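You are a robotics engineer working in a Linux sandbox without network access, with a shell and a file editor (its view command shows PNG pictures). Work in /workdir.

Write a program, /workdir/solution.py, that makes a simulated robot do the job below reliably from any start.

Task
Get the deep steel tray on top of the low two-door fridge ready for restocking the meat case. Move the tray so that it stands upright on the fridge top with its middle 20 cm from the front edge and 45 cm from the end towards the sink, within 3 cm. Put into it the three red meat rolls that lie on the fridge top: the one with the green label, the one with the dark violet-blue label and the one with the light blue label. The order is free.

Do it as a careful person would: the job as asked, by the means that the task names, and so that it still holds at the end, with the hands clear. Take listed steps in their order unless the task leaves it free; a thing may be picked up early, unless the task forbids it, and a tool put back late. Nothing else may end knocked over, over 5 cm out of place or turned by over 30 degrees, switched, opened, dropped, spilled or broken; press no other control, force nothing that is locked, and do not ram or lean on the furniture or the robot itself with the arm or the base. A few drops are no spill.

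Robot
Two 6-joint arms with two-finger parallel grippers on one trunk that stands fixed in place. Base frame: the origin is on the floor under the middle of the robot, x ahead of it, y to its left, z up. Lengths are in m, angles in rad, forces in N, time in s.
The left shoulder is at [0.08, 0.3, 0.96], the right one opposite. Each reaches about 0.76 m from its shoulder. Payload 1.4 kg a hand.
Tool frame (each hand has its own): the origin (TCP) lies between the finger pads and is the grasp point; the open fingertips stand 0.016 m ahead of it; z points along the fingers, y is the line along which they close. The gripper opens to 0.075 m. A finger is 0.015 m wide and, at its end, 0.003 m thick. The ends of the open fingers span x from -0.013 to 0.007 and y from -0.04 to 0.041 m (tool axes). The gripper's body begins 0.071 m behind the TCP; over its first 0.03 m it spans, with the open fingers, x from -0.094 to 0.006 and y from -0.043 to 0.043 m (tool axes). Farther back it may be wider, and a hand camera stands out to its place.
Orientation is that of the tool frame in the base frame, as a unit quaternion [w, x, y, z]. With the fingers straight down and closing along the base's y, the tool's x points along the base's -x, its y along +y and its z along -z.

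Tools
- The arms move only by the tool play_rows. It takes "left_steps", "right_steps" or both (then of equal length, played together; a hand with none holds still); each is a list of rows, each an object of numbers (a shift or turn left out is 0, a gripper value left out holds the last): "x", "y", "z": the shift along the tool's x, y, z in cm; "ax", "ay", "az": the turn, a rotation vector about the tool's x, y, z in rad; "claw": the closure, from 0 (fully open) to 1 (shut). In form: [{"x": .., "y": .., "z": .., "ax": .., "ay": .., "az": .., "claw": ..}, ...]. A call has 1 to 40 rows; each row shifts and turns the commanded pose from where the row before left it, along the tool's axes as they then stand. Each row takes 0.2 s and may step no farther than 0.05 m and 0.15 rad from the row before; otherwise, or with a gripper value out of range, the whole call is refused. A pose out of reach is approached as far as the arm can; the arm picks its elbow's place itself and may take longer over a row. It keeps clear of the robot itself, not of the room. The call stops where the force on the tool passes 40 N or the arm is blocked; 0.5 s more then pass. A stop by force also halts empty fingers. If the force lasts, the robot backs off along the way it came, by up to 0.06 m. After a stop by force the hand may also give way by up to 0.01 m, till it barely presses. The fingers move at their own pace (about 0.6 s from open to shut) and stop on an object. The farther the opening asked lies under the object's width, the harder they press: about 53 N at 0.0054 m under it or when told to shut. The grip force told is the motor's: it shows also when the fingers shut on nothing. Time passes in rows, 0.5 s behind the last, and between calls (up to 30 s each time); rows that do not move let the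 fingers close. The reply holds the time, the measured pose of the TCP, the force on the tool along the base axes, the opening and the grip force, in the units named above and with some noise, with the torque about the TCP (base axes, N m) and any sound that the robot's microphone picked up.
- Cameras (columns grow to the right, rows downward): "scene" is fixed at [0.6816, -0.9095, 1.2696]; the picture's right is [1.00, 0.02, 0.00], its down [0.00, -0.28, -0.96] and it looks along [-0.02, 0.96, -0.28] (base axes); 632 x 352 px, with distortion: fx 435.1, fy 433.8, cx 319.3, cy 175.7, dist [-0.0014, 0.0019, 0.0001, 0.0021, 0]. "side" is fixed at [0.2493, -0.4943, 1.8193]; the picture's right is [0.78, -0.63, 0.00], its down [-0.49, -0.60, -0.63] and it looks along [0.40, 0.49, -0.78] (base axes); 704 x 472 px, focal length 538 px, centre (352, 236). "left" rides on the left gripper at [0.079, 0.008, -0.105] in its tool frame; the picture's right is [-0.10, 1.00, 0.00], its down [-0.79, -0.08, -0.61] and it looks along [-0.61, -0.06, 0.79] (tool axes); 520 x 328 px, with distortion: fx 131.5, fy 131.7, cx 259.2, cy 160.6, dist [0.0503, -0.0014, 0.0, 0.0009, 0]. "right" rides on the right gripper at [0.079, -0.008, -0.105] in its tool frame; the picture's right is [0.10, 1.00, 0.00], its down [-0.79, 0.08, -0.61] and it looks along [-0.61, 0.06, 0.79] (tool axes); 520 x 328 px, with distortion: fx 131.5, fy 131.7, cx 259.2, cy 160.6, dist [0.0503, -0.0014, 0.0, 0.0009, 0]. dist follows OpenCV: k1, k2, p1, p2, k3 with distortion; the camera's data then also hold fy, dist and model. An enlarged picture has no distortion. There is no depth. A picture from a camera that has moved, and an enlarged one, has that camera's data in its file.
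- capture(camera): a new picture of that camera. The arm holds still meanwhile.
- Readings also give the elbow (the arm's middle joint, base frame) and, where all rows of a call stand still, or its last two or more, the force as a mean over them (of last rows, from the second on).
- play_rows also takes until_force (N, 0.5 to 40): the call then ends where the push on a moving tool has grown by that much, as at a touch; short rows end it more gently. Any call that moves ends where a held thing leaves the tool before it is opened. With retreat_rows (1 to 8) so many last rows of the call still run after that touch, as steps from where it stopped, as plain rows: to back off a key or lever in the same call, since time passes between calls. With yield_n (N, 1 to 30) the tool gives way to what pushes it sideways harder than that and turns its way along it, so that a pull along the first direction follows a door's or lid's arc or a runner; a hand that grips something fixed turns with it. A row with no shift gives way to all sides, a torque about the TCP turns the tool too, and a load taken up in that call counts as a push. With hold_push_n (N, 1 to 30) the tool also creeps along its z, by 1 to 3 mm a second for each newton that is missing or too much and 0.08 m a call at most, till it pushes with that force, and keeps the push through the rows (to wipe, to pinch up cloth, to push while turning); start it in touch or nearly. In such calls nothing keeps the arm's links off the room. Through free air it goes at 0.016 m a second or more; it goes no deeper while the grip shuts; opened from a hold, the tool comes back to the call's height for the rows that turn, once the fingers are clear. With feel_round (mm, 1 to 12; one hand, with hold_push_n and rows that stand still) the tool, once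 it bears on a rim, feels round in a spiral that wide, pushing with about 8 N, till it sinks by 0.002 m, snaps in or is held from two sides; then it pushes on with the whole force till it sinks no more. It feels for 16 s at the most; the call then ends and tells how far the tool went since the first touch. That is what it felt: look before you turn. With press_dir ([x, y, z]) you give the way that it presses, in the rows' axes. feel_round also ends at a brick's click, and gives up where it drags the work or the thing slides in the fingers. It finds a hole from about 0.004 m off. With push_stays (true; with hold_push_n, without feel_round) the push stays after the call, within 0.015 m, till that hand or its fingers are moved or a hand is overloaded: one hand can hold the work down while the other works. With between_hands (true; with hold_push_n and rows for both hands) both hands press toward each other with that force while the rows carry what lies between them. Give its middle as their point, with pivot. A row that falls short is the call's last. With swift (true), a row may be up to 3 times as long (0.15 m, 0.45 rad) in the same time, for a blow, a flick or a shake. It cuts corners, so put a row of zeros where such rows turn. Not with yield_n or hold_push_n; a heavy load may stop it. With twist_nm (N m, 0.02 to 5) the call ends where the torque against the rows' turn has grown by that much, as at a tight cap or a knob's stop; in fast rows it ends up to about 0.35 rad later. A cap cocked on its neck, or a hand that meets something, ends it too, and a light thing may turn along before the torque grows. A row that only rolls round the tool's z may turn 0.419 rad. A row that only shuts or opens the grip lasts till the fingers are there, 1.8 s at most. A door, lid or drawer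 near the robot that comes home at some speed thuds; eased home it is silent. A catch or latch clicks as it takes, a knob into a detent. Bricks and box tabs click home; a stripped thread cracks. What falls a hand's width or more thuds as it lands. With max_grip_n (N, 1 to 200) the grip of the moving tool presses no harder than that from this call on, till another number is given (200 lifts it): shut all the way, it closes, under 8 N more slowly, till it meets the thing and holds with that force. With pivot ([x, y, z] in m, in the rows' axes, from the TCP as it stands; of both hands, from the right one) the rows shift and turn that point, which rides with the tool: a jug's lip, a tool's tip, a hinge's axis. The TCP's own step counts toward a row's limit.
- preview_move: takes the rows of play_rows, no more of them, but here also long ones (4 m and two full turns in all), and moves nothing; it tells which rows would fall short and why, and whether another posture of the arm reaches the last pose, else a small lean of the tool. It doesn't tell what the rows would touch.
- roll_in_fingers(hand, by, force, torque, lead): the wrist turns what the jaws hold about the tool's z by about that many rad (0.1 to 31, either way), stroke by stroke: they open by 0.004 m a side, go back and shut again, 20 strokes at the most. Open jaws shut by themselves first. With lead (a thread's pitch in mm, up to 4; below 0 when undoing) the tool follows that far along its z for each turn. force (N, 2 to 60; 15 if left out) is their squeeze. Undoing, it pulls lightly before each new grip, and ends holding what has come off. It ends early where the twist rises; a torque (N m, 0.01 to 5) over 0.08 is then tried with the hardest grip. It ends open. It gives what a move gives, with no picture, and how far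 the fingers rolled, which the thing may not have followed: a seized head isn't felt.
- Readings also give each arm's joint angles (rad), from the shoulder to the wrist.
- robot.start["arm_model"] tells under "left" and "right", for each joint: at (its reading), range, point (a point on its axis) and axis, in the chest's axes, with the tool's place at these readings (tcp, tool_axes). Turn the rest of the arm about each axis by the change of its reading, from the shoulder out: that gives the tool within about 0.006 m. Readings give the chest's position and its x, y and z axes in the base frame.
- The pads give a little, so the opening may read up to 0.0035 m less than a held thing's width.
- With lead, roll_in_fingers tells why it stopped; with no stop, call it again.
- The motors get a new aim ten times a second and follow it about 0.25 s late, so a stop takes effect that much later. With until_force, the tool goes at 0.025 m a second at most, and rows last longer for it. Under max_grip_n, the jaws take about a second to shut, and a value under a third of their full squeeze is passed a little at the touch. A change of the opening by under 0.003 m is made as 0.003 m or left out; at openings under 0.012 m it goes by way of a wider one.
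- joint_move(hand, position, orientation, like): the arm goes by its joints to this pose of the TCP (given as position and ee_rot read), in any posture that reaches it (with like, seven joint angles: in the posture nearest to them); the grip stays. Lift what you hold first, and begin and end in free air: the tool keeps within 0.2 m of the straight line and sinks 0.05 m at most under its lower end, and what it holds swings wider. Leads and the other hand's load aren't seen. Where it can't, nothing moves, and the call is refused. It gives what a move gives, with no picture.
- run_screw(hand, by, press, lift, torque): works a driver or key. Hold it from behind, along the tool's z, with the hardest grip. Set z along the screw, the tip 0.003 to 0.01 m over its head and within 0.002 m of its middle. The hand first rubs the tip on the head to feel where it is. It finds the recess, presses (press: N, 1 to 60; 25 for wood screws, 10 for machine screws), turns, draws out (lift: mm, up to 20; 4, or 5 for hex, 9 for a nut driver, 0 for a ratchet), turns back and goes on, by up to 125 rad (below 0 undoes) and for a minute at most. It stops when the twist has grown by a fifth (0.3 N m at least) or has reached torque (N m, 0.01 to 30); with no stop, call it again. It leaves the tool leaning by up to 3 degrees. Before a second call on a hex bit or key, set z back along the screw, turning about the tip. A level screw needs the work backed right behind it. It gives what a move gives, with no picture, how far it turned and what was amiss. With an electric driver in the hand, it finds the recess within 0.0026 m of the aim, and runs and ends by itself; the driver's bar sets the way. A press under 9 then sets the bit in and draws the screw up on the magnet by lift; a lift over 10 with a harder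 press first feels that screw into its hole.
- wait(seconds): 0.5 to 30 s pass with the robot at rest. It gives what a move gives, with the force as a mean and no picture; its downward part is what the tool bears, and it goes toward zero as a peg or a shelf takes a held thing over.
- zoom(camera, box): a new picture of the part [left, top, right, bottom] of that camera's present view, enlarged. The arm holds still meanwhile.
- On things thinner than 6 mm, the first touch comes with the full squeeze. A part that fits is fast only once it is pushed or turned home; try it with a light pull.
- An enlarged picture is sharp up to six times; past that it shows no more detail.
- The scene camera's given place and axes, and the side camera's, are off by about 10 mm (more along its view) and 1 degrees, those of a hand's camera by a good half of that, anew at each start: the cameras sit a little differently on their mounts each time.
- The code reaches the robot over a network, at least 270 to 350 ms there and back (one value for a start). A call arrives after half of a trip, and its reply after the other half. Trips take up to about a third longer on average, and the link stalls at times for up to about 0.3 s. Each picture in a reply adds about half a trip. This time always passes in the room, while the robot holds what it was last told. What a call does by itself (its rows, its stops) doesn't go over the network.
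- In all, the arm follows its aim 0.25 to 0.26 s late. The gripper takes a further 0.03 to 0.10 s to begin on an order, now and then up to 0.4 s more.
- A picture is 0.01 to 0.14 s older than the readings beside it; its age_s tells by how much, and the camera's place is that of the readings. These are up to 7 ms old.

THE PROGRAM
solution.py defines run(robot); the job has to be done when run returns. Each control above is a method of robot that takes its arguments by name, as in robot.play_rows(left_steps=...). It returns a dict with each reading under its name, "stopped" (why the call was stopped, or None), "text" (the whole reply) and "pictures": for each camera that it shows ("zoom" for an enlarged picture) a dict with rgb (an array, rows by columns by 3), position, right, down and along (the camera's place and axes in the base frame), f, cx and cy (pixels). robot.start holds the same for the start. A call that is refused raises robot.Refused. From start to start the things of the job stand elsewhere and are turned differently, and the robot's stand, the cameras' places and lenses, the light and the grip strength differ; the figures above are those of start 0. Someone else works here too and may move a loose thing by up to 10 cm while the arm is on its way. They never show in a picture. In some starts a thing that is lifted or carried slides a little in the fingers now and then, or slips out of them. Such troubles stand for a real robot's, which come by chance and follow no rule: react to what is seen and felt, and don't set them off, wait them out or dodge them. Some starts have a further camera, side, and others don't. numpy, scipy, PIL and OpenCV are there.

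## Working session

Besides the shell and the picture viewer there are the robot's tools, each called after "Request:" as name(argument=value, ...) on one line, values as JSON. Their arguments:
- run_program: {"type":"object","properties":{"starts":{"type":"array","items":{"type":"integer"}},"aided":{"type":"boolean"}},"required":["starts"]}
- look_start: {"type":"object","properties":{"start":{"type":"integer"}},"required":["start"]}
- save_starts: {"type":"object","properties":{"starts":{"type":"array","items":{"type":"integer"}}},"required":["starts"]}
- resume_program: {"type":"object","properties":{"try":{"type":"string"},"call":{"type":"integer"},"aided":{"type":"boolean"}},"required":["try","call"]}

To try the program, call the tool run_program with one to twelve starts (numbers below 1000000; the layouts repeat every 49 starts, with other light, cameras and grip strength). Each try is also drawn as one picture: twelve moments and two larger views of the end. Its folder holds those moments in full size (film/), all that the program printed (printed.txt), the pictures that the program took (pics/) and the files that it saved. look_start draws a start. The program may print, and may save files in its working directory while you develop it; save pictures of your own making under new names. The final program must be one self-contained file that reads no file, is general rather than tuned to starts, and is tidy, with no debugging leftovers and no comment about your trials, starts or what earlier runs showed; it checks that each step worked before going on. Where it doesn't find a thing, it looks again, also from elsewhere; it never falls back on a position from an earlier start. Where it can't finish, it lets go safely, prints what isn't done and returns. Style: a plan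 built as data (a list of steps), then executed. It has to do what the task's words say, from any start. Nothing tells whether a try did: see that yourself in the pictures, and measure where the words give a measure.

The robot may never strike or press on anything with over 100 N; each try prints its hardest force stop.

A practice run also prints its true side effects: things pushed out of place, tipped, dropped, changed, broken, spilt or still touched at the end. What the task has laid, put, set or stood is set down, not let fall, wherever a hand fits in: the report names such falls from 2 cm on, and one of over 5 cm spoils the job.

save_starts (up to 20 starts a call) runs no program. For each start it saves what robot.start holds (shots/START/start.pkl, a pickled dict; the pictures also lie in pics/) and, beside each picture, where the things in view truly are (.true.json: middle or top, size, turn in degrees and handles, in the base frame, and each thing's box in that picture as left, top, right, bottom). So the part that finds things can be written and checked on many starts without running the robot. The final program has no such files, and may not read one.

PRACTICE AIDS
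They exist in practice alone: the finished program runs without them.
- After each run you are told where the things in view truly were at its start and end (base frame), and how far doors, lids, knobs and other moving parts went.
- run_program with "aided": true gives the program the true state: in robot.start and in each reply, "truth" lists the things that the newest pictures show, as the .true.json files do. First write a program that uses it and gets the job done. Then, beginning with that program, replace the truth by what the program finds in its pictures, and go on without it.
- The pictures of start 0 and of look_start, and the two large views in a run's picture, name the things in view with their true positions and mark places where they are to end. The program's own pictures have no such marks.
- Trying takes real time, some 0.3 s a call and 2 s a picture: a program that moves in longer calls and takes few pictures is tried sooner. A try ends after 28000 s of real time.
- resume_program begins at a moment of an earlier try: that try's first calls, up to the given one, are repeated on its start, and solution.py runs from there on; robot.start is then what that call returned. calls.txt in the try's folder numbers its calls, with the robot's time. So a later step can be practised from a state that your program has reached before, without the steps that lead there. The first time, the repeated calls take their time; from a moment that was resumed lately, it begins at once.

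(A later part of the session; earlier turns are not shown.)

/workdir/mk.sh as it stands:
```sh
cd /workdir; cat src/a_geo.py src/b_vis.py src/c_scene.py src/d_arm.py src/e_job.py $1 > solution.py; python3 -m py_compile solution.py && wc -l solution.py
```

```bash
cd /workdir && sed -n 420,860p solution.py
```

```text
    def spots(self, label, height, count):
        """Places at this height where the pictures show the label's colour or red."""
        position, axes = self.camera()
        spots = []
        for picture in self.pictures:
            for kind in (LABEL, LABEL, RED, STREAKED):
                pixels = np.argwhere((picture.colours(label)[kind] > 0.2) & (picture.clear > 0))[:, ::-1]
                if len(pixels):
                    rays = picture.rays(RANDOM.choice(pixels, count).astype(float)) @ axes
                    spots.append(position + rays * (height - position[2]) / np.minimum(rays[:, 2:], -1e-3))
        return np.vstack(spots + [np.zeros((0, 3))])


def adjust(views, models, poses, spreads, slacks=(3, 2, 2, 1.5, 1.5, 1.2, 1.2)):
    """Fit the poses of flat things and the views' errors to the edges together. Returns the poses."""
    count = len(models)
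    state = np.concatenate([np.ravel(poses)] + [view.error for view in views])
    anchor = np.concatenate([np.ravel(poses), np.zeros(6 * len(views))])
    firmness = np.concatenate([np.ravel(spreads)] + [view.spread for view in views]) ** -2.0
    nudges = np.vstack([np.zeros(9), np.eye(9) * 1e-5])
    for slack in slacks:
        normal, pull = np.diag(firmness), firmness * (anchor - state)
        for v, view in enumerate(views):
            for m, model in enumerate(models):
                which = np.r_[3 * m:3 * m + 3, 3 * count + 6 * v:3 * count + 6 * v + 6]
                trial = state[which] + nudges
                for picture in view.pictures:
                    start, end = map(picture.pixels, view.ends(model, trial[:, :3], trial[:, 3:]))
                    fit, number, _ = picture.match(start[0], end[0], model[:, 6], slack)
                    use = fit > 0.05
                    across = unit((end[0] - start[0])[use] + 1e-9)[:, ::-1] * [1, -1]
                    miss = dot(picture.edges()[0][number[use]] - start[0, use], across)
                    slope = dot(start[1:, use] - start[0, use], across) / 1e-5
                    weight = 0.5 * fit[use] ** 2 / (0.7 + 0.06 * dot(end[0] - start[0], end[0] - start[0])[use])
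                    normal[np.ix_(which, which)] += (slope * weight) @ slope.T
                    pull[which] += slope @ (weight * miss)
        state = state + np.linalg.solve(normal, pull)
    for view, error in zip(views, state[3 * count:].reshape(-1, 6)):
        view.error = error
    return state[:3 * count].reshape(-1, 3)


def best_adjusted(views, models, trials, spreads):
    """Adjust from each trial's poses and errors, and keep the result that explains the edges best."""
    results = []
    for poses, errors in trials:
        for view, error in zip(views, errors):
            view.error = error
        poses = adjust(views, models, poses, spreads)
        merit = sum(view.support(model, pose)[0] for view in views for model, pose in zip(models, poses))
        merit -= 0.5 * sum(norm(view.error / view.spread) ** 2 for view in views)
        results.append((merit, poses, [view.error for view in views]))
    _, poses, errors = max(results, key=lambda result: result[0])
    for view, error in zip(views, errors):
        view.error = error
    return poses


class Scene:
    """Where the fridge top, the tray and the rolls are believed to be."""

    def __init__(self):
        self.top, self.tray, self.rolls, self.last_seen = None, None, {}, {}

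    def spot(self, offset):
        """The pose at an offset from the middle of the fridge top, square to it."""
        return np.r_[place(np.r_[offset, 0][None], self.top)[0, :2], self.top[2]]

    def loading_spot(self):
        """Where the left hand reaches all of the tray's floor: at the front edge, before its shoulder."""
        return self.spot([0.14 - TOP_HALF[0], min(0.30 - self.top[1], 0.27)])

    def sweep_gap(self, cores, goal):
        """How far rolls, given by points of their axes, stay from the tray on its straight way to a goal."""
        path = np.linspace(self.tray, [*goal[:2], self.tray[2]], 8)
        return np.min([beyond(cores, pose, TRAY_HALF - FLANGE) for pose in path], (0, -1)) - ROLL_RADIUS

    def shift_tray(self, step):
        for label in filter(self.in_tray, LABELS):
            self.rolls[label][:2] += step
        self.tray = self.tray + [*step, 0]

    def in_tray(self, label):
        pose = self.rolls.get(label)
        return pose is not None and beyond(pose[:3], self.tray, TRAY_HALF) < -ROLL_RADIUS

    def lay(self, label, middle, yaw):
        """Note that a roll lies level here, on the top or on the tray's floor."""
        self.rolls[label] = np.r_[middle[:2], ROLL_HEIGHT, yaw, 0, 0]
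        self.rolls[label][2] += TRAY_FLOOR * self.in_tray(label)

    def clearance(self, points, radii, without=()):
        """How far spheres stay from the furniture, the tray's walls and the rolls, the least over the last axis."""
        gaps = [np.full(points.shape[:-1], 1.0)]
        if "top" not in without:
            beside = np.abs(local(points, self.top)[..., 1]) > TOP_HALF[1]
            gaps.append(points[..., 2] - TOP_HEIGHT + 0.002 - 0.04 * beside)
        if "tray" not in without:
            above = points[..., 2] - TOP_HEIGHT - TRAY_HEIGHT
            taper = 0.04 * np.minimum(above, 0)
            aside = np.abs(beyond(points, self.tray, TRAY_HALF - FLANGE / 2) - taper) - FLANGE / 2 + taper
            gaps.append(np.hypot(np.maximum(aside, 0), np.maximum(above, 0)) + np.minimum(np.maximum(aside, above), 0))
        for label, pose in self.rolls.items():
            if label not in without:
                axis, offset = roll_axes(pose)[:, 0], points - pose[:3]
                gaps.append(norm(offset - np.clip(offset @ axis, -0.058, 0.058)[..., None] * axis) - ROLL_RADIUS)
        return (np.min(gaps, 0) - radii).min(-1)

    def find_top(self, views):
        """Try a grid of places before the robot, letting each view's error take its best value for each."""
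        grid = np.array([(x, y, 0) for x in np.arange(0.52, 0.92, 0.02) for y in np.arange(-0.3, 0.46, 0.02)])
        votes, trials = 0, []
        for view in views:
            errors = around(np.zeros(6), view.spread * 0.7, 40)
            votes += np.max([view.support(TOP_EDGES[::3], grid, error, 5.0)[0] for error in errors], 0)
        for _ in range(3):
            pose = grid[votes.argmax()]
            votes[norm(grid - pose) < 0.035] = 0
            for view in views:
                view.register([TOP_EDGES], [pose], 3000)
            trials.append(([pose], [view.error for view in views]))
        pose = best_adjusted(views, [TOP_EDGES], trials, [(0.05, 0.05, 0.01)])[0]
        found, total = sum(view.support(TOP_EDGES, pose) for view in views)
        return pose if found > 0.35 * total else None

    def find_tray(self, views):
        def cost(poses):
            return -sum(view.support(TRAY_EDGES[::2], poses, None, 4.0)[0] for view in views)

        def refine(starts, count):
            errors = [view.error for view in views]
            trials = [([self.top, pose], errors) for start in starts for pose in around(start, [0.008, 0.012, 0.03], count)]
            return best_adjusted(views, [TOP_EDGES, TRAY_EDGES], trials, [(1e-4, 1e-4, 1e-4), (0.05, 0.05, 0.3)])[1]

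        room = np.r_[TOP_HALF - 0.08, np.pi / 2]
        first = self.top + RANDOM.uniform(-room, room, (6000, 3)) * np.where(RANDOM.random((6000, 1)) < 0.5, [1, 1, 0.1], 1)
        pose = refine([search(cost, part, [0.03, 0.03, 0.2], rounds=8, count=100)[0] for part in np.array_split(first, 3)], 3)
        for view in views:
            view.register([TOP_EDGES, TRAY_EDGES], [self.top, pose], 1500)
        pose = refine([pose], 8)
        found, total = max((view.support(TRAY_EDGES, pose) for view in views), key=lambda support: support[0])
        return np.r_[pose[:2], wrap(pose[2], np.pi)] if found > 0.4 * max(total, len(TRAY_EDGES) * 0.7) else None

    def track_tray(self, view):
        """Follow the tray in a view whose error is known. It counts as moved only where another place fits clearly better."""
        def cost(poses, slack):
            return 0.5 * norm((poses - self.tray) / spread) ** 2 - view.support(TRAY_EDGES, poses, None, slack)[0]

        spread = np.array([0.06, 0.06, 0.15])
        elsewhere = search(partial(cost, slack=4.0), around(self.tray, spread, 3000), spread / 3, rounds=8)[0]
        near, far = (search(partial(cost, slack=1.5), around(pose, spread / 10, 200), spread / 15) for pose in (self.tray, elsewhere))
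        pose = far[0] if far[1] < 1.2 * near[1] else near[0]
        found, total = view.support(TRAY_EDGES, pose)
        if found < 0.3 * total:
            return False
        self.shift_tray(pose[:2] - self.tray[:2])
        self.tray = pose
        return True

    def fit_roll(self, views, label, first, usual, spread):
        """The pose of a roll that suits the pictures best without straying far from the usual, and how well it suits them."""
        def cost(poses, skin):
            fit = sum(view.likeness(label, poses, skin, self.tray)[0] for view in views) / sum(whole)
            overlap = -self.clearance(roll_core(poses[:, :3], poses[:, 3]), ROLL_RADIUS - 0.02, ("top", "tray", label))
            overhang = beyond(poses[:, :3], self.top, TOP_HALF) - 0.01
            return 0.003 * norm((poses - usual) / spread) ** 2 + 10 * np.maximum(overlap, 0) + 30 * np.maximum(overhang, 0) - fit

        whole = [len(view.pictures) * 0.0093 / norm(np.median(first[:, :3], 0) - view.position) ** 2 for view in views]
        step = np.minimum(spread, [0.02, 0.02, 0.02, 0.5, 0.5, 0.8])
        pose = search(partial(cost, skin=COARSE_SKIN), first, step, rounds=12, count=150)[0]
        pose = search(partial(cost, skin=FINE_SKIN), around(pose, step / 5, 80), step / 3, rounds=14, count=50, keep=10)[0]
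        fits = [view.likeness(label, pose[None], FINE_SKIN, self.tray)[:, 0] for view in views]
        return pose, max(found / max(total, 0.25 * size) for (found, total), size in zip(fits, whole))

    def find_roll(self, views, label, least, height_spread=0.004, pitch_spread=0.03):
        """The pose of a roll that lies on the top or in the tray, or None if no pose suits the pictures as well as the least."""
        spots = np.vstack([view.spots(label, ROLL_HEIGHT + 0.02, 500) for view in views])
        spots = spots[beyond(spots, self.top, TOP_HALF) < 0.02]
        if not len(spots):
            return None
        usual = np.r_[0, 0, ROLL_HEIGHT, 0, 0, 0]
        first = around(usual, [0.02, 0.02, height_spread, 9, pitch_spread, 1.3], 2400)
        first[:, :2] += RANDOM.choice(spots, len(first))[:, :2]
        if label in self.last_seen:
            first[:800] = around(self.last_seen[label], [0.015, 0.015, height_spread, 0.1, pitch_spread, 1.3], 800)
        pose, fit = self.fit_roll(views, label, first, usual, np.array([np.inf, np.inf, height_spread, np.inf, pitch_spread, np.inf]))
        return pose if fit > least else None

    def find_held_roll(self, view, label, middle, yaw):
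        """The pose of a roll that is believed to hang level at this place, pointing either way, or None."""
        for picture in view.pictures:
            picture.clear[picture.colours(label)[BLACK] > 0] = 0    # the dark fingers
        spread = np.array([0.012, 0.004, 0.008, 0.03, 0.06, 99.0])
        fits = [self.fit_roll([view], label, around(usual, 1.5 * spread, 800), usual, spread)
                for usual in (np.r_[middle, yaw, 0, 0], np.r_[middle, yaw + np.pi, 0, 0])]
        pose, fit = max(fits, key=lambda result: result[1])
        return pose if fit > 0.08 else None

    def update(self, views):
        """Find the tray and the rolls in the views, the plainest rolls first. Tells whether all are found."""
        views = [view for view in views if view.register([TOP_EDGES], [self.top]) > 0.3]
        tray = self.find_tray(views) if views else None
        if tray is None:
            return False
        self.last_seen.update(self.rolls)
        self.tray, self.rolls = tray, {}
        for least in (0.3, 0.1):
            for label in LABELS:
                if label not in self.rolls and (pose := self.find_roll(views, label, least)) is not None:
                    self.rolls[label] = pose
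        return len(self.rolls) == len(LABELS)
# ---------------------------------------------------------------- moving

# Points on a finger's outside (x, y beyond the pad, z) and spheres round the rest of the hand (x, y, z, radius).
FINGER_BACK = np.array([(-0.011, 0.002, 0.015), (-0.02, 0.005, 0), (-0.028, 0.009, -0.015), (-0.037, 0.014, -0.03),
                        (-0.045, 0.02, -0.045), (-0.045, 0.026, -0.06), (-0.045, 0.029, -0.073)])
FINGER_POINTS = np.vstack([FINGER_BACK, FINGER_BACK * [0, 1, 1] + [0.005, 0, 0]])
HAND_SPHERES = np.array([(x, y, -0.085, 0.02) for x in (-0.008, -0.044, -0.08) for y in (-0.029, 0.029)]
                        + [(-0.044, 0, -0.13, 0.04), (0.04, 0, -0.12, 0.012), (0.088, 0, -0.117, 0.022)])
LINK_RADIUS = 0.045

# Joint angles from which a hand's camera overlooks the fridge top. The arm rests at the first.
LOOKOUTS = {"left": np.array([(-1.13, -0.54, 1.53, 1.66, 0.92, 1.94), (1.04, -0.47, 1.73, 1.66, -1.06, -1.94),
                              (0.45, -0.27, 0.55, 1.66, -0.19, 1.25), (0.68, 0.55, 0.53, 1.66, -1.05, -1.94)]),
            "right": np.array([(-0.98, -0.47, 1.68, 1.66, 1.06, 1.94), (1.25, -0.64, 1.58, 1.66, -0.85, -1.94),
                               (-0.45, -0.27, 0.55, 1.66, 0.19, -1.25), (-0.68, 0.55, 0.53, 1.66, 1.05, 1.94)])}
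AHEAD = np.array([0.62, 0.1, TOP_HEIGHT])    # the point round which the pictures from there are enlarged

# How far the six joint readings (rad) and the arm's place (m) may be off.
BIAS_SPREAD = np.array([0.014, 0.014, 0.018, 0.07, 0.045, 0.05, 0.01, 0.01, 0.006])


def hold_axes(yaw, pitch, bank):
    """Tool axes for gripping across a level line with this heading, pitched along it and banked round it."""
    along, across = heading(yaw), heading(np.asarray(yaw) + np.pi / 2)
    pitch, bank = np.asarray(pitch, float)[..., None], np.asarray(bank, float)[..., None]
    down = np.sin(bank) * across - np.cos(bank) * UP
    z = np.cos(pitch) * down + np.sin(pitch) * along
    x = np.sin(pitch) * down - np.cos(pitch) * along
    return np.stack([x, np.cross(z, x), z], -1)


def camera_of(data):
    return np.array(data["position"], float), np.array([data["right"], data["down"], data["along"]], float)


def shortfall(value, least, ample):
    """A cost that is small where a margin is less than ample, and 1 or more where it is a millimetre under the least."""
    return np.maximum(ample - value, 0) ** 2 / ample + 1000 * np.maximum(least - value, 0)


def angle_between(A, B):
    return norm(rotation_vector(A.T @ B))


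class Arm:
    """One arm with its hand camera. Poses are a position and a matrix of tool axes in the base frame."""

    def __init__(self, robot, side, scene):
        self.robot, self.side, self.scene = robot, side, scene
        model, chest = robot.start["arm_model"][side], np.array(robot.start["chest position"])
        self.told, self.kinematics = Kinematics(model, chest), Kinematics(model, chest)    # without and with the bias
        self.reading = robot.start
        self.command = self.read_pose()
        self.stopped = False        # after a stop, the commanded pose is only roughly known
        self.error = np.zeros(6)    # what a close look shows the read pose to be off near the present posture
        self.mount = None           # the camera's position and axes in the tool frame
        self.load = None

    def told_pose(self):
        w, x, y, z = self.reading[f"{self.side}_ee_rot"]
        return np.array(self.reading[f"{self.side}_position"]), Rotation.from_quat([x, y, z, w]).as_matrix()

    def as_told(self, p, R):
        return self.told.forward(self.kinematics.inverse(p, R)[0])[:2]

    def read_pose(self):
        """The pose that the robot tells, corrected for the bias of its readings."""
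        return self.kinematics.forward(self.told.inverse(*self.told_pose())[0])[:2]

    def pose(self):
        p, R = self.read_pose()
        return p + self.error[:3], turn(self.error[3:]) @ R

    def as_read(self, p, R):
        return p - self.error[:3], turn(-self.error[3:]) @ R

    def opening(self):
        return self.reading[f"{self.side}_grip_width"]

    def holds_roll(self):
        return 0.05 < self.opening() < 0.069

    def outward(self, p):
        return unit((p - self.kinematics.base) * [1, 1, 0])

    def homeward(self, label):
        """The direction in which a roll gets easier to grip: towards the shoulder, or away from the tray's walls."""
        middle = self.scene.rolls[label][:3]
        return heading(bearing(self.scene.tray[:2] - middle[:2])) if self.scene.in_tray(label) else -self.outward(middle)

    def clearance(self, p, R, opening, joints, without=(), between=None):
        """How far hand and arm stay from the things, except for the fingers from what is to lie between them."""
        finger = FINGER_POINTS + [0, opening / 2, 0]
        fingers = p[..., None, :] + np.vstack([finger, finger * [1, -1, 1]]) @ flip(R)
        hand = p[..., None, :] + HAND_SPHERES[:, :3] @ flip(R)
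        body = np.concatenate([hand, joints, (joints[..., :1, :] + 2 * joints[..., 1:2, :]) / 3], -2)
        return np.minimum(self.scene.clearance(fingers, 0.002, (*without, between)),
                          self.scene.clearance(body, np.r_[HAND_SPHERES[:, 3], np.full(4, LINK_RADIUS)], without))

    def strain(self, points, R, opening, without=(), between=None):
        """The cost of tool poses along a way (the first axis), from the spare reach, joint travel and clearance."""
        q, reach, travel = self.kinematics.inverse(*self.as_read(points, R + np.zeros(points.shape)[..., None]))
        gap = self.clearance(points, R, opening, self.kinematics.forward(q)[2], without, between)
        return shortfall(reach.min(0), 0.003, 0.02) + shortfall(0.1 * travel.min(0), 0.008, 0.02) + shortfall(gap.min(0), 0.002, 0.02)

    def play(self, rows, **options):
        for first in range(0, len(rows), 40):
            self.reading = self.robot.play_rows(**{f"{self.side}_steps": rows[first:first + 40]}, **options)
            if self.reading["stopped"] or "out of reach" in self.reading["text"]:
                self.command, self.stopped = self.read_pose(), True
                raise Trouble(f"the {self.side} arm was stopped: {self.reading['stopped'] or 'out of reach'}")

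    def glide(self, poses, pace, opening=None):
        """Command the tool through read poses in straight lines, pace metres a row."""
        (p, R), rows = self.as_told(*self.command), []
        for next_p, next_R in (self.as_told(*pose) for pose in poses):
            twist = rotation_vector(R.T @ next_R)
            count = int(max(norm(next_p - p) / pace, norm(twist) / min(0.14, 5 * pace))) + 1
            for _ in range(count):
                rows.append(dict(zip(("x", "y", "z", "ax", "ay", "az"), np.r_[100 * R.T @ (next_p - p), twist].astype(float) / count)))
                R = R @ turn(twist / count)
            p = next_p
        if opening is not None:
            rows[0]["claw"] = 1 - opening / FULL_OPENING
        self.command = poses[-1]
        self.play([{key: float(value) for key, value in row.items()} for row in rows])

    def reachable(self, p, R):
        """The pose, drawn in and tilted as far as the arm's length and the ends of its joints demand."""
        for _ in range(20):
            q, reach, travel = self.kinematics.inverse(p, R)
            if reach < 0.0005:
                p = p - (0.001 - reach) * self.outward(p)
            elif travel < 0.03:
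                R = self.kinematics.forward(np.clip(q, self.kinematics.low + 0.035, self.kinematics.high - 0.035))[1]
            else:
                break
        return p, R

    def shift(self, step, pace=0.012):
        self.glide([self.reachable(self.command[0] + step, self.command[1])], pace)

    def settle(self, p, R, tries=2, pace=0.012):
        """Bring the tool to a true pose nearby, making up for the arm's sag and friction."""
        for _ in range(tries):
            now_p, now_R = self.pose()
            if norm(p - now_p) > 0.003 or angle_between(now_R, R) > 0.03:
                self.glide([self.reachable(self.command[0] + p - now_p, R @ now_R.T @ self.command[1])], pace)

    def travel(self, goal, opening=None):
        """Go by the joints to a posture, raising the shoulder on the way as far as the things below demand."""
        start = self.kinematics.inverse(*self.command)[0]
        routes = []
        for lifts in [(a, b) for a in (0, 0.12, 0.25, 0.4) for b in (0, 0.12, 0.25, 0.4)] if self.scene.tray is not None else [(0, 0)]:
            corners = [start, start - np.eye(6)[1] * lifts[0], goal - np.eye(6)[1] * lifts[1], goal]
            legs = [np.linspace(a, b, int(np.ceil(np.abs(b - a).max() / 0.06)) + 1)[1:] for a, b in zip(corners, corners[1:])]
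            p, R, joints = self.kinematics.forward(np.vstack([*legs, goal]))
            gap = 1.0
            if self.scene.tray is not None:
                without = [self.load.label] if self.load else []
                gap = self.clearance(p, R, FULL_OPENING, joints, without)
                if self.load:
                    gap = np.minimum(gap, self.scene.clearance(self.load.points(p, R), ROLL_RADIUS + 0.015, without))
                gap = np.minimum(gap + np.maximum(0.03 - np.minimum(norm(p - p[0]), norm(p - p[-1])), 0), 0.03).min()
            routes.append((gap - 0.01 * sum(lifts), p, R))
        _, p, R = max(routes, key=lambda route: route[0])
        keep = np.r_[np.arange(1, len(p) - 1, 2), len(p) - 1]
        self.glide(list(zip(p[keep], R[keep])), 0.03 if self.load else 0.045, opening)

    def park(self, lookout, opening):
        """Go up to a lookout."""
        self.error = np.zeros(6)
        self.rise()
        self.travel(LOOKOUTS[self.side][lookout], opening)
        if self.stopped:
            p, R = self.as_told(*self.command)
            x, y, z, w = Rotation.from_matrix(R).as_quat().tolist()
            self.reading = self.robot.joint_move(hand=self.side, position=p.tolist(), orientation=[w, x, y, z],
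                                                 like=self.reading[f"{self.side}_joint angles"])
            self.stopped = False

    def go(self, p, R, opening=None):
        """Bring the tool to a true pose anywhere."""
        sag = 0.015 * UP if self.load else 0
        self.travel(self.kinematics.inverse(*self.reachable(*self.as_read(p + sag, R)))[0], opening)
        self.settle(p, R, tries=1, pace=0.02)

    def descend(self, way, tolerance):
        """Follow a way down, and make sure that nothing holds the hand up."""
        for p in way.points[[0, 2]]:
            self.settle(p, way.axes, tries=1)
        self.settle(way.points[-1], way.axes, tries=1 if self.load else 2, pace=0.008)
        if norm(self.pose()[0] - way.points[-1]) > tolerance:
            raise Trouble(f"something is in the {self.side} hand's way")

    def ascend(self, way):
        """Draw back along the fingers, then go up as the way came down."""
        start = self.read_pose()[0] + (0.015 * UP if self.load else 0)
        steps = -0.04 * way.axes[:, 2], way.points[0] - way.points[-1]
        self.glide([self.reachable(start + step, self.command[1]) for step in steps], 0.012)

    def rise(self):
        """Lift the fingers clear of the tray's rim."""
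        height = TOP_HEIGHT + TRAY_HEIGHT + (0.07 if self.load else 0.04) - self.read_pose()[0][2]
        if height > 0.01:
            self.shift(height * UP, 0.025)

    def slide(self, step):
        """Move what is held along the top."""
        goal = self.read_pose()[0] + step
        for _ in range(3):
            rest = (goal - self.read_pose()[0]) * [1, 1, 0]
            if norm(rest) > 0.003:
                self.shift(rest, 0.01)

    def touch_down(self):
        """Take up the joints' friction, then lower the hand until it no longer sinks."""
        self.shift(-0.012 * UP, 0.006)
        height = np.inf
        while TOP_HEIGHT < self.read_pose()[0][2] < height - 0.004:
            height = self.read_pose()[0][2]
            self.shift(-0.012 * UP, 0.006)

    def grip(self, force):
        with suppress(Trouble):
            self.play([{"claw": 1.0}], max_grip_n=force)
            self.play([{}])

    def release(self):
        """Ease off sideways, then open the fingers."""
```

```bash
cd /workdir && sed -n 860,1328p solution.py
```

```text
        """Ease off sideways, then open the fingers."""
        with suppress(Trouble):
            self.shift((self.read_pose()[0] - self.command[0]) * [1, 1, 0])
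        with suppress(Trouble):
            self.play([{"claw": 0.0}])
        if self.opening() < 0.07:
            raise Trouble(f"the {self.side} hand didn't open")
        self.load = None

    def learn_mount(self):
        """Learn from the open fingers' outline how the camera sits on the hand."""
        data = self.robot.capture(camera=self.side)["pictures"][self.side]
        (p, R), (position, axes) = self.told_pose(), camera_of(data)
        position = R.T @ (position - p)
        view = View([Picture(data)], position + TOP_HEIGHT * UP, axes @ R, position + TOP_HEIGHT * UP, (0.004, 0.001))
        if view.register([finger_edges()], [np.zeros(3)]) > 0.5:
            position = position + view.error[:3]
        self.mount = position, axes @ R

    def learn_bias(self, views):
        """Find the bias of the readings that explains where the camera truly was in these views."""
        def misses(bias):
            self.kinematics.bias = bias
            p, R, _ = self.kinematics.forward(q)
            return np.r_[np.ravel(p - true_p) / 0.003, np.ravel(rotation_vector(R @ flip(true_R))) / 0.012, bias / BIAS_SPREAD]

        def tool(position, axes):
            return position - axes.T @ self.mount[1] @ self.mount[0], axes.T @ self.mount[1]

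        q = np.array([self.kinematics.inverse(*tool(view.position, view.axes))[0] for view in views])
        true_p, true_R = map(np.array, zip(*(tool(*view.camera()) for view in views)))
        commanded = self.kinematics.inverse(*self.command)[0]
        self.kinematics.bias = least_squares(misses, self.kinematics.bias, x_scale=BIAS_SPREAD, loss="soft_l1", f_scale=2).x
        self.command = self.kinematics.forward(commanded)[:2]

    def look(self, detail=None, enlargement=2.25):
        """The view of the hand camera, with an enlarged picture round a point of detail."""
        data = self.robot.capture(camera=self.side)["pictures"][self.side]
        p, R = self.read_pose()
        doubt = (p, (0.007, 0.03)) if self.kinematics.bias.any() else (p - R @ self.kinematics.tool, (0.012, 0.07))
        view = View([Picture(data)], p + R @ self.mount[0], self.mount[1] @ R.T, *doubt)
        if detail is not None:
            half = np.array(view.pictures[0].size) / (2 * enlargement)
            middle = np.clip(view.pictures[0].pixels(view.seen(detail[None]))[0], half, view.pictures[0].size - half)
            box = np.r_[middle - half, middle + half].astype(int).tolist()
            view.pictures.append(Picture(self.robot.zoom(camera=self.side, box=box)["pictures"]["zoom"]))
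        for hull in hand_hulls(self.opening()):
            view.cover(p + hull @ R.T)
        return view


# ---------------------------------------------------------------- planning

ROLL_FORCE, TRAY_FORCE = 45, 200

# Tool positions from the hover to the touch, the tool's axes, and the chosen values that they follow from.
Way = namedtuple("Way", "points axes values")


class Load:
    """A roll in the fingers. Its grip is the tool's pitch, and how far its middle lies along it and beyond the TCP."""

    def __init__(self, label, grip):
        self.label, self.grip = label, grip

    def points(self, p, R):
        """Points along the roll's axis for tool poses."""
        pitch, along, depth = self.grip
        axis, down = np.array([[-np.cos(pitch), 0, np.sin(pitch)], [np.sin(pitch), 0, np.cos(pitch)]])
        return p[..., None, :] + ((along + ROLL_CORE) * axis + depth * down) @ flip(R)


def choose(cost, choices, earlier=None):
    """The cheapest values within any of some sets of bounds, or None. A way once chosen is kept to, even if a little tight."""
    def cheapest(bounds):
        def total(values):
            return cost(*values) + (0 if earlier is None else 0.1 * norm((values.T - earlier) / np.ptp(bounds, 1)))

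        guess = None if earlier is None else np.clip(earlier, *(np.array(bounds) + [1e-6, -1e-6]).T)
        return differential_evolution(total, bounds, strategy="randtobest1bin", maxiter=130, popsize=140 // len(bounds), tol=0.003,
                                      recombination=0.8, rng=RANDOM, x0=guess, polish=False, updating="deferred", vectorized=True)

    best = min(map(cheapest, choices), key=lambda result: result.fun)
    return best.x if best.fun < (1 if earlier is None else 8) else None


def way_down(p, R, lift=0.035):
    near = p - 0.04 * R[..., 2]
    return np.stack([near + np.multiply.outer(lift, UP), near + np.multiply.outer(lift / 2, UP), near, p])


def roll_way(middle, yaw, bank, grip, lift=0.035):
    """The way down to where the hand holds a level roll with this middle and heading."""
    pitch, along, depth = (np.asarray(value) for value in grip)
    R = hold_axes(yaw, pitch, bank)
    return way_down(middle - along[..., None] * heading(yaw) - depth[..., None] * hold_axes(yaw, 0, bank)[..., 2], R, lift), R


def snap(angle, base, period):
    return angle - wrap(angle - base, period)


class IntoTray:
    """Places for a roll in the tray: side by side, from its ends inwards."""
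    steepest, bounds = 0.5, [(-0.05, 0.05), (-0.11, 0.11), (0, 0.06), (-4, 4), (-0.7, 0.7)]

    def __init__(self, scene):
        self.scene = scene

    def way(self, grip, x, y, rise, yaw, bank):
        middle = place(np.stack([x, y, TRAY_FLOOR + ROLL_RADIUS + rise], -1), self.scene.tray).reshape(np.shape(x) + (3,))
        points, R = roll_way(middle, yaw, bank, grip, TRAY_HEIGHT - 0.01 - rise)
        points[:3] -= np.multiply.outer(0.2 * y, heading(self.scene.tray[2] + np.pi / 2))
        return points, R, roll_core(middle, yaw)

    def cost(self, core, x, y, rise, yaw, bank):
        return 0.7 * (0.11 - np.abs(y)) + 0.2 * np.abs(x) + 5 * rise + 0.2 * np.sin(yaw - self.scene.tray[2]) ** 2


class BesideTray:
    """Places for a roll on the fridge top where the left hand reaches it and the tray doesn't pass."""
    steepest, bounds = 1.0, [(-0.1, 0.25), (-0.25, 0.1), (-4, 4), (-0.7, 0.7)]

    def __init__(self, scene):
        self.scene = scene

    def way(self, grip, x, y, yaw, bank):
        middle = np.stack([x, y, 0 * x], -1) + [*(self.scene.loading_spot()[:2] - [0.04, 0.30]), ROLL_HEIGHT]
        return (*roll_way(middle, yaw, bank, grip), roll_core(middle, yaw))

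    def cost(self, core, x, y, yaw, bank):
        room = self.scene.sweep_gap(core, self.scene.loading_spot())
        edge = -beyond(core, self.scene.top, TOP_HALF).max(-1)
        return np.hypot(x, y) + 0.04 * np.sin(yaw - 0.7) ** 2 + shortfall(room, 0.02, 0.06) + shortfall(edge, 0.035, 0.06)


def put_cost(arm, label, target, grip, values):
    points, R, core = target.way(grip, *values)
    gap = arm.scene.clearance(core + (points - points[-1])[..., None, :], ROLL_RADIUS, ("top", label)).min(0)
    strain = arm.strain(points, R, FULL_OPENING, [label]) + shortfall(gap, 0.002, 0.015)
    return strain + 0.02 * values[-1] ** 2 + target.cost(core, *values)


def plan_put(arm, target, earlier=None):
    """The way to set the held roll down."""
    label, grip = arm.load.label, arm.load.grip
    values = choose(lambda *values: put_cost(arm, label, target, grip, values), [target.bounds], earlier)
    return None if values is None else Way(*target.way(grip, *values)[:2], values)


def plan_pick(arm, label, target, earlier=None):
    """The way to grip a roll so that it can be set down at the target or, with no target, dragged nearer."""
    roll, lift = arm.scene.rolls[label], 0.09 if arm.scene.in_tray(label) else 0.035

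    def way(pitch, along, depth, yaw, bank, *_):
        return roll_way(roll[:3], snap(yaw, roll[3], np.pi), bank, (pitch, along, depth), lift)

    def cost(pitch, along, depth, yaw, bank, *put):
        strain = arm.strain(*way(pitch, along, depth, yaw, bank), FULL_OPENING, between=label)
        later = put_cost(arm, label, target, (pitch, along, depth), put) + np.abs(along) if target else 0.3 * np.abs(along)
        return strain + 0.02 * (pitch ** 2 + bank ** 2) + 3 * np.abs(depth + 0.005) + later

    pitch, along, depth = (target.steepest, 0.007, 0.008) if target else (1.1, 0.062, 0.012)
    grips, puts = [(-pitch, pitch), (-along, along), (-0.007, depth)], target.bounds if target else []
    yaws = [roll[3], roll[3] + np.pi] if earlier is None else [earlier[3]]
    values = choose(cost, [[*grips, (yaw - 0.1, yaw + 0.1), (-0.8, 0.8), *puts] for yaw in yaws], earlier)
    return None if values is None else Way(*way(*values), values)


def plan_stroke(arm, label, earlier=None):
    """The way to set the shut fingers on a roll, as far behind its top as they get, to roll it nearer."""
    roll = arm.scene.rolls[label]
    outward, axis, across = -arm.homeward(label), heading(roll[3]), heading(roll[3] + np.pi / 2)
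    across *= np.sign(across @ outward)
    path = np.outer([0.06, 0.04, 0.02, 0, -0.01], UP) - np.outer([0.03, 0.015, 0, 0, 0.05], outward)

    def way(along, behind, yaw, pitch, bank):
        R = hold_axes(yaw, pitch, bank)
        tip = roll[:3] + np.outer(along, axis) + ROLL_RADIUS * (np.outer(np.sin(behind), across) + np.outer(np.cos(behind), UP))
        return tip - 0.013 * R[..., 2] + path[:, None], R

    def cost(along, behind, yaw, pitch, bank):
        points, R = way(along, behind, yaw, pitch, bank)
        shank = arm.scene.clearance((points[3] - 0.02 * R[..., 2])[:, None], 0.01, ("top", "tray"))
        strain = arm.strain(points, R, 0, between=label) + shortfall(shank, -0.004, 0.002)
        return strain + 0.4 * np.abs(along) - 0.08 * behind + 0.02 * pitch ** 2

    spots = [(-0.045, 0.045), (0, 0.01 + (across @ outward) ** 2)]
    values = choose(cost, [[*spots, yaws, (-0.6, 0.6), (-1.35, 1.35)] for yaws in ((-4, 0.3), (-0.3, 4))], earlier)
    if values is not None:
        points, R = way(*values)
        return Way(points[:4, 0], R, values)


def plan_slide(arm, goal, earlier=None):
    """The way to grip the tray's rim, near the line along which its middle is to go."""
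    tray = arm.scene.tray
    step = np.r_[goal[:2] - tray[:2], 0]
    pulling = 0.4 if any(map(arm.scene.in_tray, LABELS)) else -0.05    # the wrist gives way when it pulls a heavy tray

    def way(wall, along, yaw, pitch, bank, _):
        wall = snap(wall, 0, np.pi / 2)
        outward, sideways = heading(wall), heading(wall + np.pi / 2)
        half = np.r_[TRAY_HALF, 0]
        rim = outward * (half - FLANGE / 2) + np.asarray(along)[..., None] * sideways * (half - TRAY_CORNER - 0.015)
        rim[..., 2] = TRAY_HEIGHT - 0.01
        R = hold_axes(snap(yaw, tray[2] + wall + np.pi / 2, np.pi), pitch, bank)
        return way_down(place(rim, tray).reshape(rim.shape), R, 0.02), R

    def cost(wall, along, yaw, pitch, bank, share):
        points, R = way(wall, along, yaw, pitch, bank, share)
        end = (points + share[:, None] * step)[2:]
        lever = points[-1] - [*tray[:2], 0]
        strain = arm.strain(points, R, FULL_OPENING, between="tray") + arm.strain(end, R, FULL_OPENING, ["tray", *LABELS])
        leverage = 0.6 * np.abs(np.cross(lever, unit(step))[:, 2]) + pulling * (lever @ unit(step))
        return strain + leverage + 0.02 * pitch ** 2 + 0.06 * bank ** 2 + 0.3 * (1 - share)

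    walls = np.arange(4) * np.pi / 2 if earlier is None else [earlier[0]]
    choices = [[(wall - 0.1, wall + 0.1), (-1, 1), (-4, 4), (-0.7, 0.7), (-0.55, 0.55), (0.3, 1)] for wall in walls]
    values = choose(cost, choices, earlier)
    return None if values is None else Way(*way(*values), values)


# ---------------------------------------------------------------- the job

class Job:
    """What the robot can do here. Each action checks its parts as it goes, and raises Trouble where one fails."""

    def __init__(self, robot):
        self.robot, self.scene = robot, Scene()
        self.arms = self.left, self.right = Arm(robot, "left", self.scene), Arm(robot, "right", self.scene)
        self.troubles = (Trouble, robot.Refused)
        self.failures = Counter()    # of each way to handle a roll, since the last success
        self.laid = set()            # the rolls that were set down when they last left a hand
        self.watch = None            # the right hand's view from the lookout where it rests

    def look_round(self, lookout):
        """The views of both hands from a lookout. The fingers are shut there, so that they hide little."""
        for arm in self.arms:
            with suppress(*self.troubles):
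                arm.park(lookout, FULL_OPENING if arm.mount is None else 0)
            if arm.mount is None:
                arm.learn_mount()
                arm.grip(ROLL_FORCE)
        views = [arm.look(AHEAD, 1.8) for arm in self.arms]
        self.watch = views[-1]
        return views

    def get_bearings(self):
        """Find the fridge top, and learn each arm's bias from how the top looks from its lookouts. Tells whether that worked."""
        rounds = [self.look_round(lookout) for lookout in (2, 1, 3, 0)]
        data = self.robot.capture(camera="scene")["pictures"]["scene"]
        position, axes = camera_of(data)
        self.scene.top = top = self.scene.find_top([*rounds[-1], View([Picture(data)], position, axes, position, (0.01, 0.015))])
        for arm, views in zip(self.arms, zip(*rounds)):
            views = [view for view in views if top is not None and view.register([TOP_EDGES], [top]) > 0.4]
            if len(views) < 2:
                return False
            adjust(views, [TOP_EDGES], [top], [(1e-4, 1e-4, 1e-4)])
            arm.learn_bias(views)
        return True

    def survey(self):
        """Find the tray and the rolls anew, also from other lookouts where something is missing."""
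        for lookouts in ([0], [1, 0]):
            if self.scene.update([view for lookout in lookouts for view in self.look_round(lookout)]):
                return

    def check_roll(self, arm, label):
        """Look at the roll from nearby. It lies level, so any other height or slope is the arm's error."""
        view = arm.look()
        self.scene.last_seen.update(self.scene.rolls)
        view.register([TOP_EDGES, TRAY_EDGES], [self.scene.top, self.scene.tray], 1500)
        roll = self.scene.find_roll([view], label, 0.16, 0.006, 0.04)
        if roll is None:
            raise Trouble(f"the {label} roll isn't where it was")
        self.scene.lay(label, roll[:3], roll[3])
        arm.error = view.error + np.r_[self.scene.rolls[label][:3] - roll[:3], 0, 0, 0]

    def check_tray(self):
        """Look with the right hand, which rests at its lookout, where the tray stands now. Returns the view."""
        view = self.right.look(np.r_[self.scene.tray[:2], TOP_HEIGHT + TRAY_HEIGHT + 0.02], 3)
        view.error = self.watch.error
        if not self.scene.track_tray(view):
            raise Trouble("the tray isn't where it was")
        return view

    def check_load(self):
        """Look where the tray stands, and how the roll in the left hand hangs over it."""
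        view, load, (p, R) = self.check_tray(), self.left.load, self.left.pose()
        middle, end = load.points(p, R)[1:]
        roll = self.scene.find_held_roll(view, load.label, middle, bearing(end - middle))
        if roll is not None:
            x, _, z = roll_axes(roll)[:, 0] @ R
            load.grip = np.arctan(-z / x), *load.grip[1:]
            self.left.error[:3] += roll[:3] - middle

    def home_in(self, arm, way, plan, check, opening=None):
        """Hover over the work and look, until what is seen no longer changes the way down. Returns that way."""
        for _ in range(4):
            if way is None:
                break
            arm.go(way.points[0], way.axes, opening)
            check()
            way = plan(way.values)
            if way and norm(way.points[0] - arm.pose()[0]) < 0.02 and angle_between(way.axes, arm.pose()[1]) < 0.2:
                return way
        raise Trouble(f"the {arm.side} hand finds no way down")

    def take(self, arm, label, target, way):
        """Grip a roll. Returns the way by which the hand came down."""
        way = self.home_in(arm, way, partial(plan_pick, arm, label, target), partial(self.check_roll, arm, label), FULL_OPENING)
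        arm.descend(way, 0.012)
        arm.grip(ROLL_FORCE)
        if not arm.holds_roll():
            raise Trouble(f"the {arm.side} hand didn't get the roll")
        arm.load = Load(label, way.values[:3])
        self.laid.discard(label)
        return way

    def put(self, arm, target, way):
        """Lower the held roll until it rests, and let it go."""
        arm.error = np.zeros(6)
        check = self.check_load if isinstance(target, IntoTray) else lambda: None
        way = self.home_in(arm, way, partial(plan_put, arm, target), check)
        arm.descend(way, 0.025)
        if not arm.holds_roll():
            raise Trouble(f"the roll has slipped out of the {arm.side} hand")
        arm.touch_down()
        middle, end = arm.load.points(*arm.pose())[1:]
        self.scene.lay(arm.load.label, middle, bearing(end - middle))
        self.laid.add(arm.load.label)
        arm.release()
        arm.ascend(way)

    def carry(self, arm, label, target):
        """Lift a roll and set it down at the target. Tells whether the arm has a way to."""
        if way := plan_pick(arm, label, target):
            way = self.take(arm, label, target, way)
            arm.ascend(way)
            self.put(arm, target, plan_put(arm, target, way.values[5:]))
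        return bool(way)

    def drag(self, arm, label):
        """Pull a roll nearer by its end. Tells whether the arm has a way to."""
        if way := plan_pick(arm, label, None):
            way = self.take(arm, label, None, way)
            arm.slide(0.1 * arm.homeward(label))
            arm.release()
            arm.ascend(way)
        return bool(way)

    def stroke(self, arm, label):
        """Roll a roll nearer with the fingertips. Tells whether the arm has a way to."""
        if way := plan_stroke(arm, label):
            way = self.home_in(arm, way, partial(plan_stroke, arm, label), partial(self.check_roll, arm, label), 0)
            arm.descend(way, 0.02)
            arm.shift(0.01 * arm.homeward(label) - 0.025 * UP, 0.006)
            arm.shift(0.06 * arm.homeward(label), 0.008)
            arm.shift(0.06 * UP)
        return bool(way)

    def move_roll(self, label, into_tray=True):
        """Lay a roll into the tray or else bring it nearer, by the first means that is possible and hasn't failed twice."""
        if label not in self.scene.rolls:
            raise Trouble(f"the {label} roll isn't to be seen")
        near, far = sorted(self.arms, key=lambda arm: norm(self.scene.rolls[label][:3] - arm.kinematics.base))
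        means = [partial(self.carry, self.left, label, IntoTray(self.scene)),
                 partial(self.carry, near, label, BesideTray(self.scene)),
                 partial(self.carry, far, label, BesideTray(self.scene)),
                 partial(self.drag, near, label),
                 partial(self.stroke, near, label)]
        for k in sorted(range(0 if into_tray else 1, len(means)), key=lambda k: self.failures[label, k] // 2):
            self.failures[label, k] += 1
            if means[k]():
                return self.failures.clear()
        raise Trouble(f"no hand gets at the {label} roll")

    def move_tray(self, goal):
        """Slide the tray by its rim, after clearing its path."""
        scene = self.scene
        for label, roll in scene.rolls.items():
            if not scene.in_tray(label) and scene.sweep_gap(roll_core(roll[:3], roll[3]), goal) < 0.008:
                return self.move_roll(label, into_tray=False)
        arm = self.left
        way = self.home_in(arm, plan_slide(arm, goal), partial(plan_slide, arm, goal), self.check_tray, FULL_OPENING)
        arm.descend(way, 0.012)
        arm.grip(TRAY_FORCE)
        if not 0.004 < arm.opening() < 0.025:
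            raise Trouble(f"the {arm.side} hand didn't get the tray's rim")
        end = (scene.tray + way.values[-1] * (goal - scene.tray))[:2]
        for _ in range(3):
            self.check_tray()
            step = end - scene.tray[:2]
            if norm(step) < 0.008:
                break
            arm.slide(np.r_[step, 0])
            scene.shift_tray(step)
        arm.release()
        arm.ascend(way)

    def let_go(self, arm):
        """Set down what the hand still holds, and open the fingers."""
        if arm.load and arm.holds_roll():
            with suppress(*self.troubles):
                arm.rise()
                self.put(arm, BesideTray(self.scene), plan_put(arm, BesideTray(self.scene)))
        if arm.load and arm.holds_roll():
            with suppress(*self.troubles):
                arm.touch_down()
        if arm.load or 0.003 < arm.opening() < 0.07:
            with suppress(*self.troubles):
                arm.release()


@dataclass
class Step:
    """An aim, the test whether it holds, the action that brings it nearer, and how often that may still be tried."""
    aim: str
    done: Callable
    act: Callable
    tries: int

    def due(self):
        return self.tries > 0 and not self.done()


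def make_plan(job):
    """The steps of the job. The tray is loaded where the hand reaches all of it, and then slid to its place."""
    scene, loading_spot, goal = job.scene, job.scene.loading_spot(), job.scene.spot(GOAL)

    def tray_at(spot, tolerance):
        return norm((scene.tray - spot)[:2]) < tolerance

    def ready_to_load():
        return tray_at(loading_spot, 0.035) or not any(step.due() for step in loading)

    def laid_in_tray(label):
        return label in job.laid and scene.in_tray(label)

    def remoteness(label):
        return norm(scene.rolls[label][:2] - loading_spot[:2] + [0.2, 0.3]) if label in scene.rolls else np.inf

    loading = [Step(f"putting the {label} roll into the tray", partial(laid_in_tray, label), partial(job.move_roll, label), 14)
               for label in sorted(LABELS, key=remoteness)]
    return [Step("bringing the tray within easy reach", ready_to_load, partial(job.move_tray, loading_spot), 9),
            *loading,
            Step("setting the tray at its place", partial(tray_at, goal, 0.012), partial(job.move_tray, goal), 9)]


def run(robot):
    """Work on the first step of the plan that doesn't hold, and look again after each action."""
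    job = Job(robot)
    if job.get_bearings() or job.get_bearings():
        job.survey()
    if job.scene.tray is None:
        return print("Nothing is done: the fridge top or the tray isn't to be seen.")
    plan = make_plan(job)
    while step := next(filter(Step.due, plan), None):
        step.tries -= 1
        try:
            step.act()
        except job.troubles as trouble:
            print(f"While {step.aim}: {trouble}")
            for arm in job.arms:
                job.let_go(arm)
        job.survey()
    undone = [step.aim for step in plan if not step.done()]
    print("Not done: " + "; ".join(undone) if undone else "The tray is at its place with the three rolls in it.")
```

```bash
cd /workdir && cp -r src src_final0 && sed -i -e 's/trial = state\[which\] + nudges/nudged = state[which] + nudges/' -e 's/trial\[:, :3\], trial\[:, 3:\]/nudged[:, :3], nudged[:, 3:]/' -e "s/Adjust from each trial's poses and errors/Adjust from each guess of the poses and errors/" -e 's/\btrials\b/guesses/g' src/*.py && tail -c 200 src/c_scene.py | cat -A | tail -3 && printf '\n\n' >> src/c_scene.py && sh mk.sh && grep -n -i "trial" solution.py; grep -n -B3 -A1 -- "# ------" solution.py; awk 'length>135' solution.py; python3 -m pyflakes solution.py 2>/dev/null; diff <(cat src_final0/{a_geo,b_vis,c_scene,d_arm,e_job}.py) solution.py
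```

```text
                if label not in self.rolls and (pose := self.find_roll(views, label, least)) is not None:$
                    self.rolls[label] = pose$
        return len(self.rolls) == len(LABELS)$
1330 solution.py
31-    """Something went otherwise than planned; the step has to begin anew."""
32-
33-
34:# ---------------------------------------------------------------- geometry
35-
--
182-        return at + apply(R, self.tool), R, np.stack(joints, -2)
183-
184-
185:# ---------------------------------------------------------------- seeing
186-
--
630-        return len(self.rolls) == len(LABELS)
631-
632-
633:# ---------------------------------------------------------------- moving
634-
--
910-        return view
911-
912-
913:# ---------------------------------------------------------------- planning
914-
--
1082-    return None if values is None else Way(*way(*values), values)
1083-
1084-
1085:# ---------------------------------------------------------------- the job
1086-
445c445
<                 trial = state[which] + nudges
---
>                 nudged = state[which] + nudges
447c447
<                     start, end = map(picture.pixels, view.ends(model, trial[:, :3], trial[:, 3:]))
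---
>                     start, end = map(picture.pixels, view.ends(model, nudged[:, :3], nudged[:, 3:]))
462,463c462,463
< def best_adjusted(views, models, trials, spreads):
<     """Adjust from each trial's poses and errors, and keep the result that explains the edges best."""
---
> def best_adjusted(views, models, guesses, spreads):
>     """Adjust from each guess of the poses and errors, and keep the result that explains the edges best."""
465c465
<     for poses, errors in trials:
---
>     for poses, errors in guesses:
531c531
<         votes, trials = 0, []
---
>         votes, guesses = 0, []
540,541c540,541
<             trials.append(([pose], [view.error for view in views]))
<         pose = best_adjusted(views, [TOP_EDGES], trials, [(0.05, 0.05, 0.01)])[0]
---
>             guesses.append(([pose], [view.error for view in views]))
>         pose = best_adjusted(views, [TOP_EDGES], guesses, [(0.05, 0.05, 0.01)])[0]
551,552c551,552
<             trials = [([self.top, pose], errors) for start in starts for pose in around(start, [0.008, 0.012, 0.03], count)]
<             return best_adjusted(views, [TOP_EDGES, TRAY_EDGES], trials, [(1e-4, 1e-4, 1e-4), (0.05, 0.05, 0.3)])[1]
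---
>             guesses = [([self.top, pose], errors) for start in starts for pose in around(start, [0.008, 0.012, 0.03], count)]
>             return best_adjusted(views, [TOP_EDGES, TRAY_EDGES], guesses, [(1e-4, 1e-4, 1e-4), (0.05, 0.05, 0.3)])[1]
630a631,632
> 
> 
```

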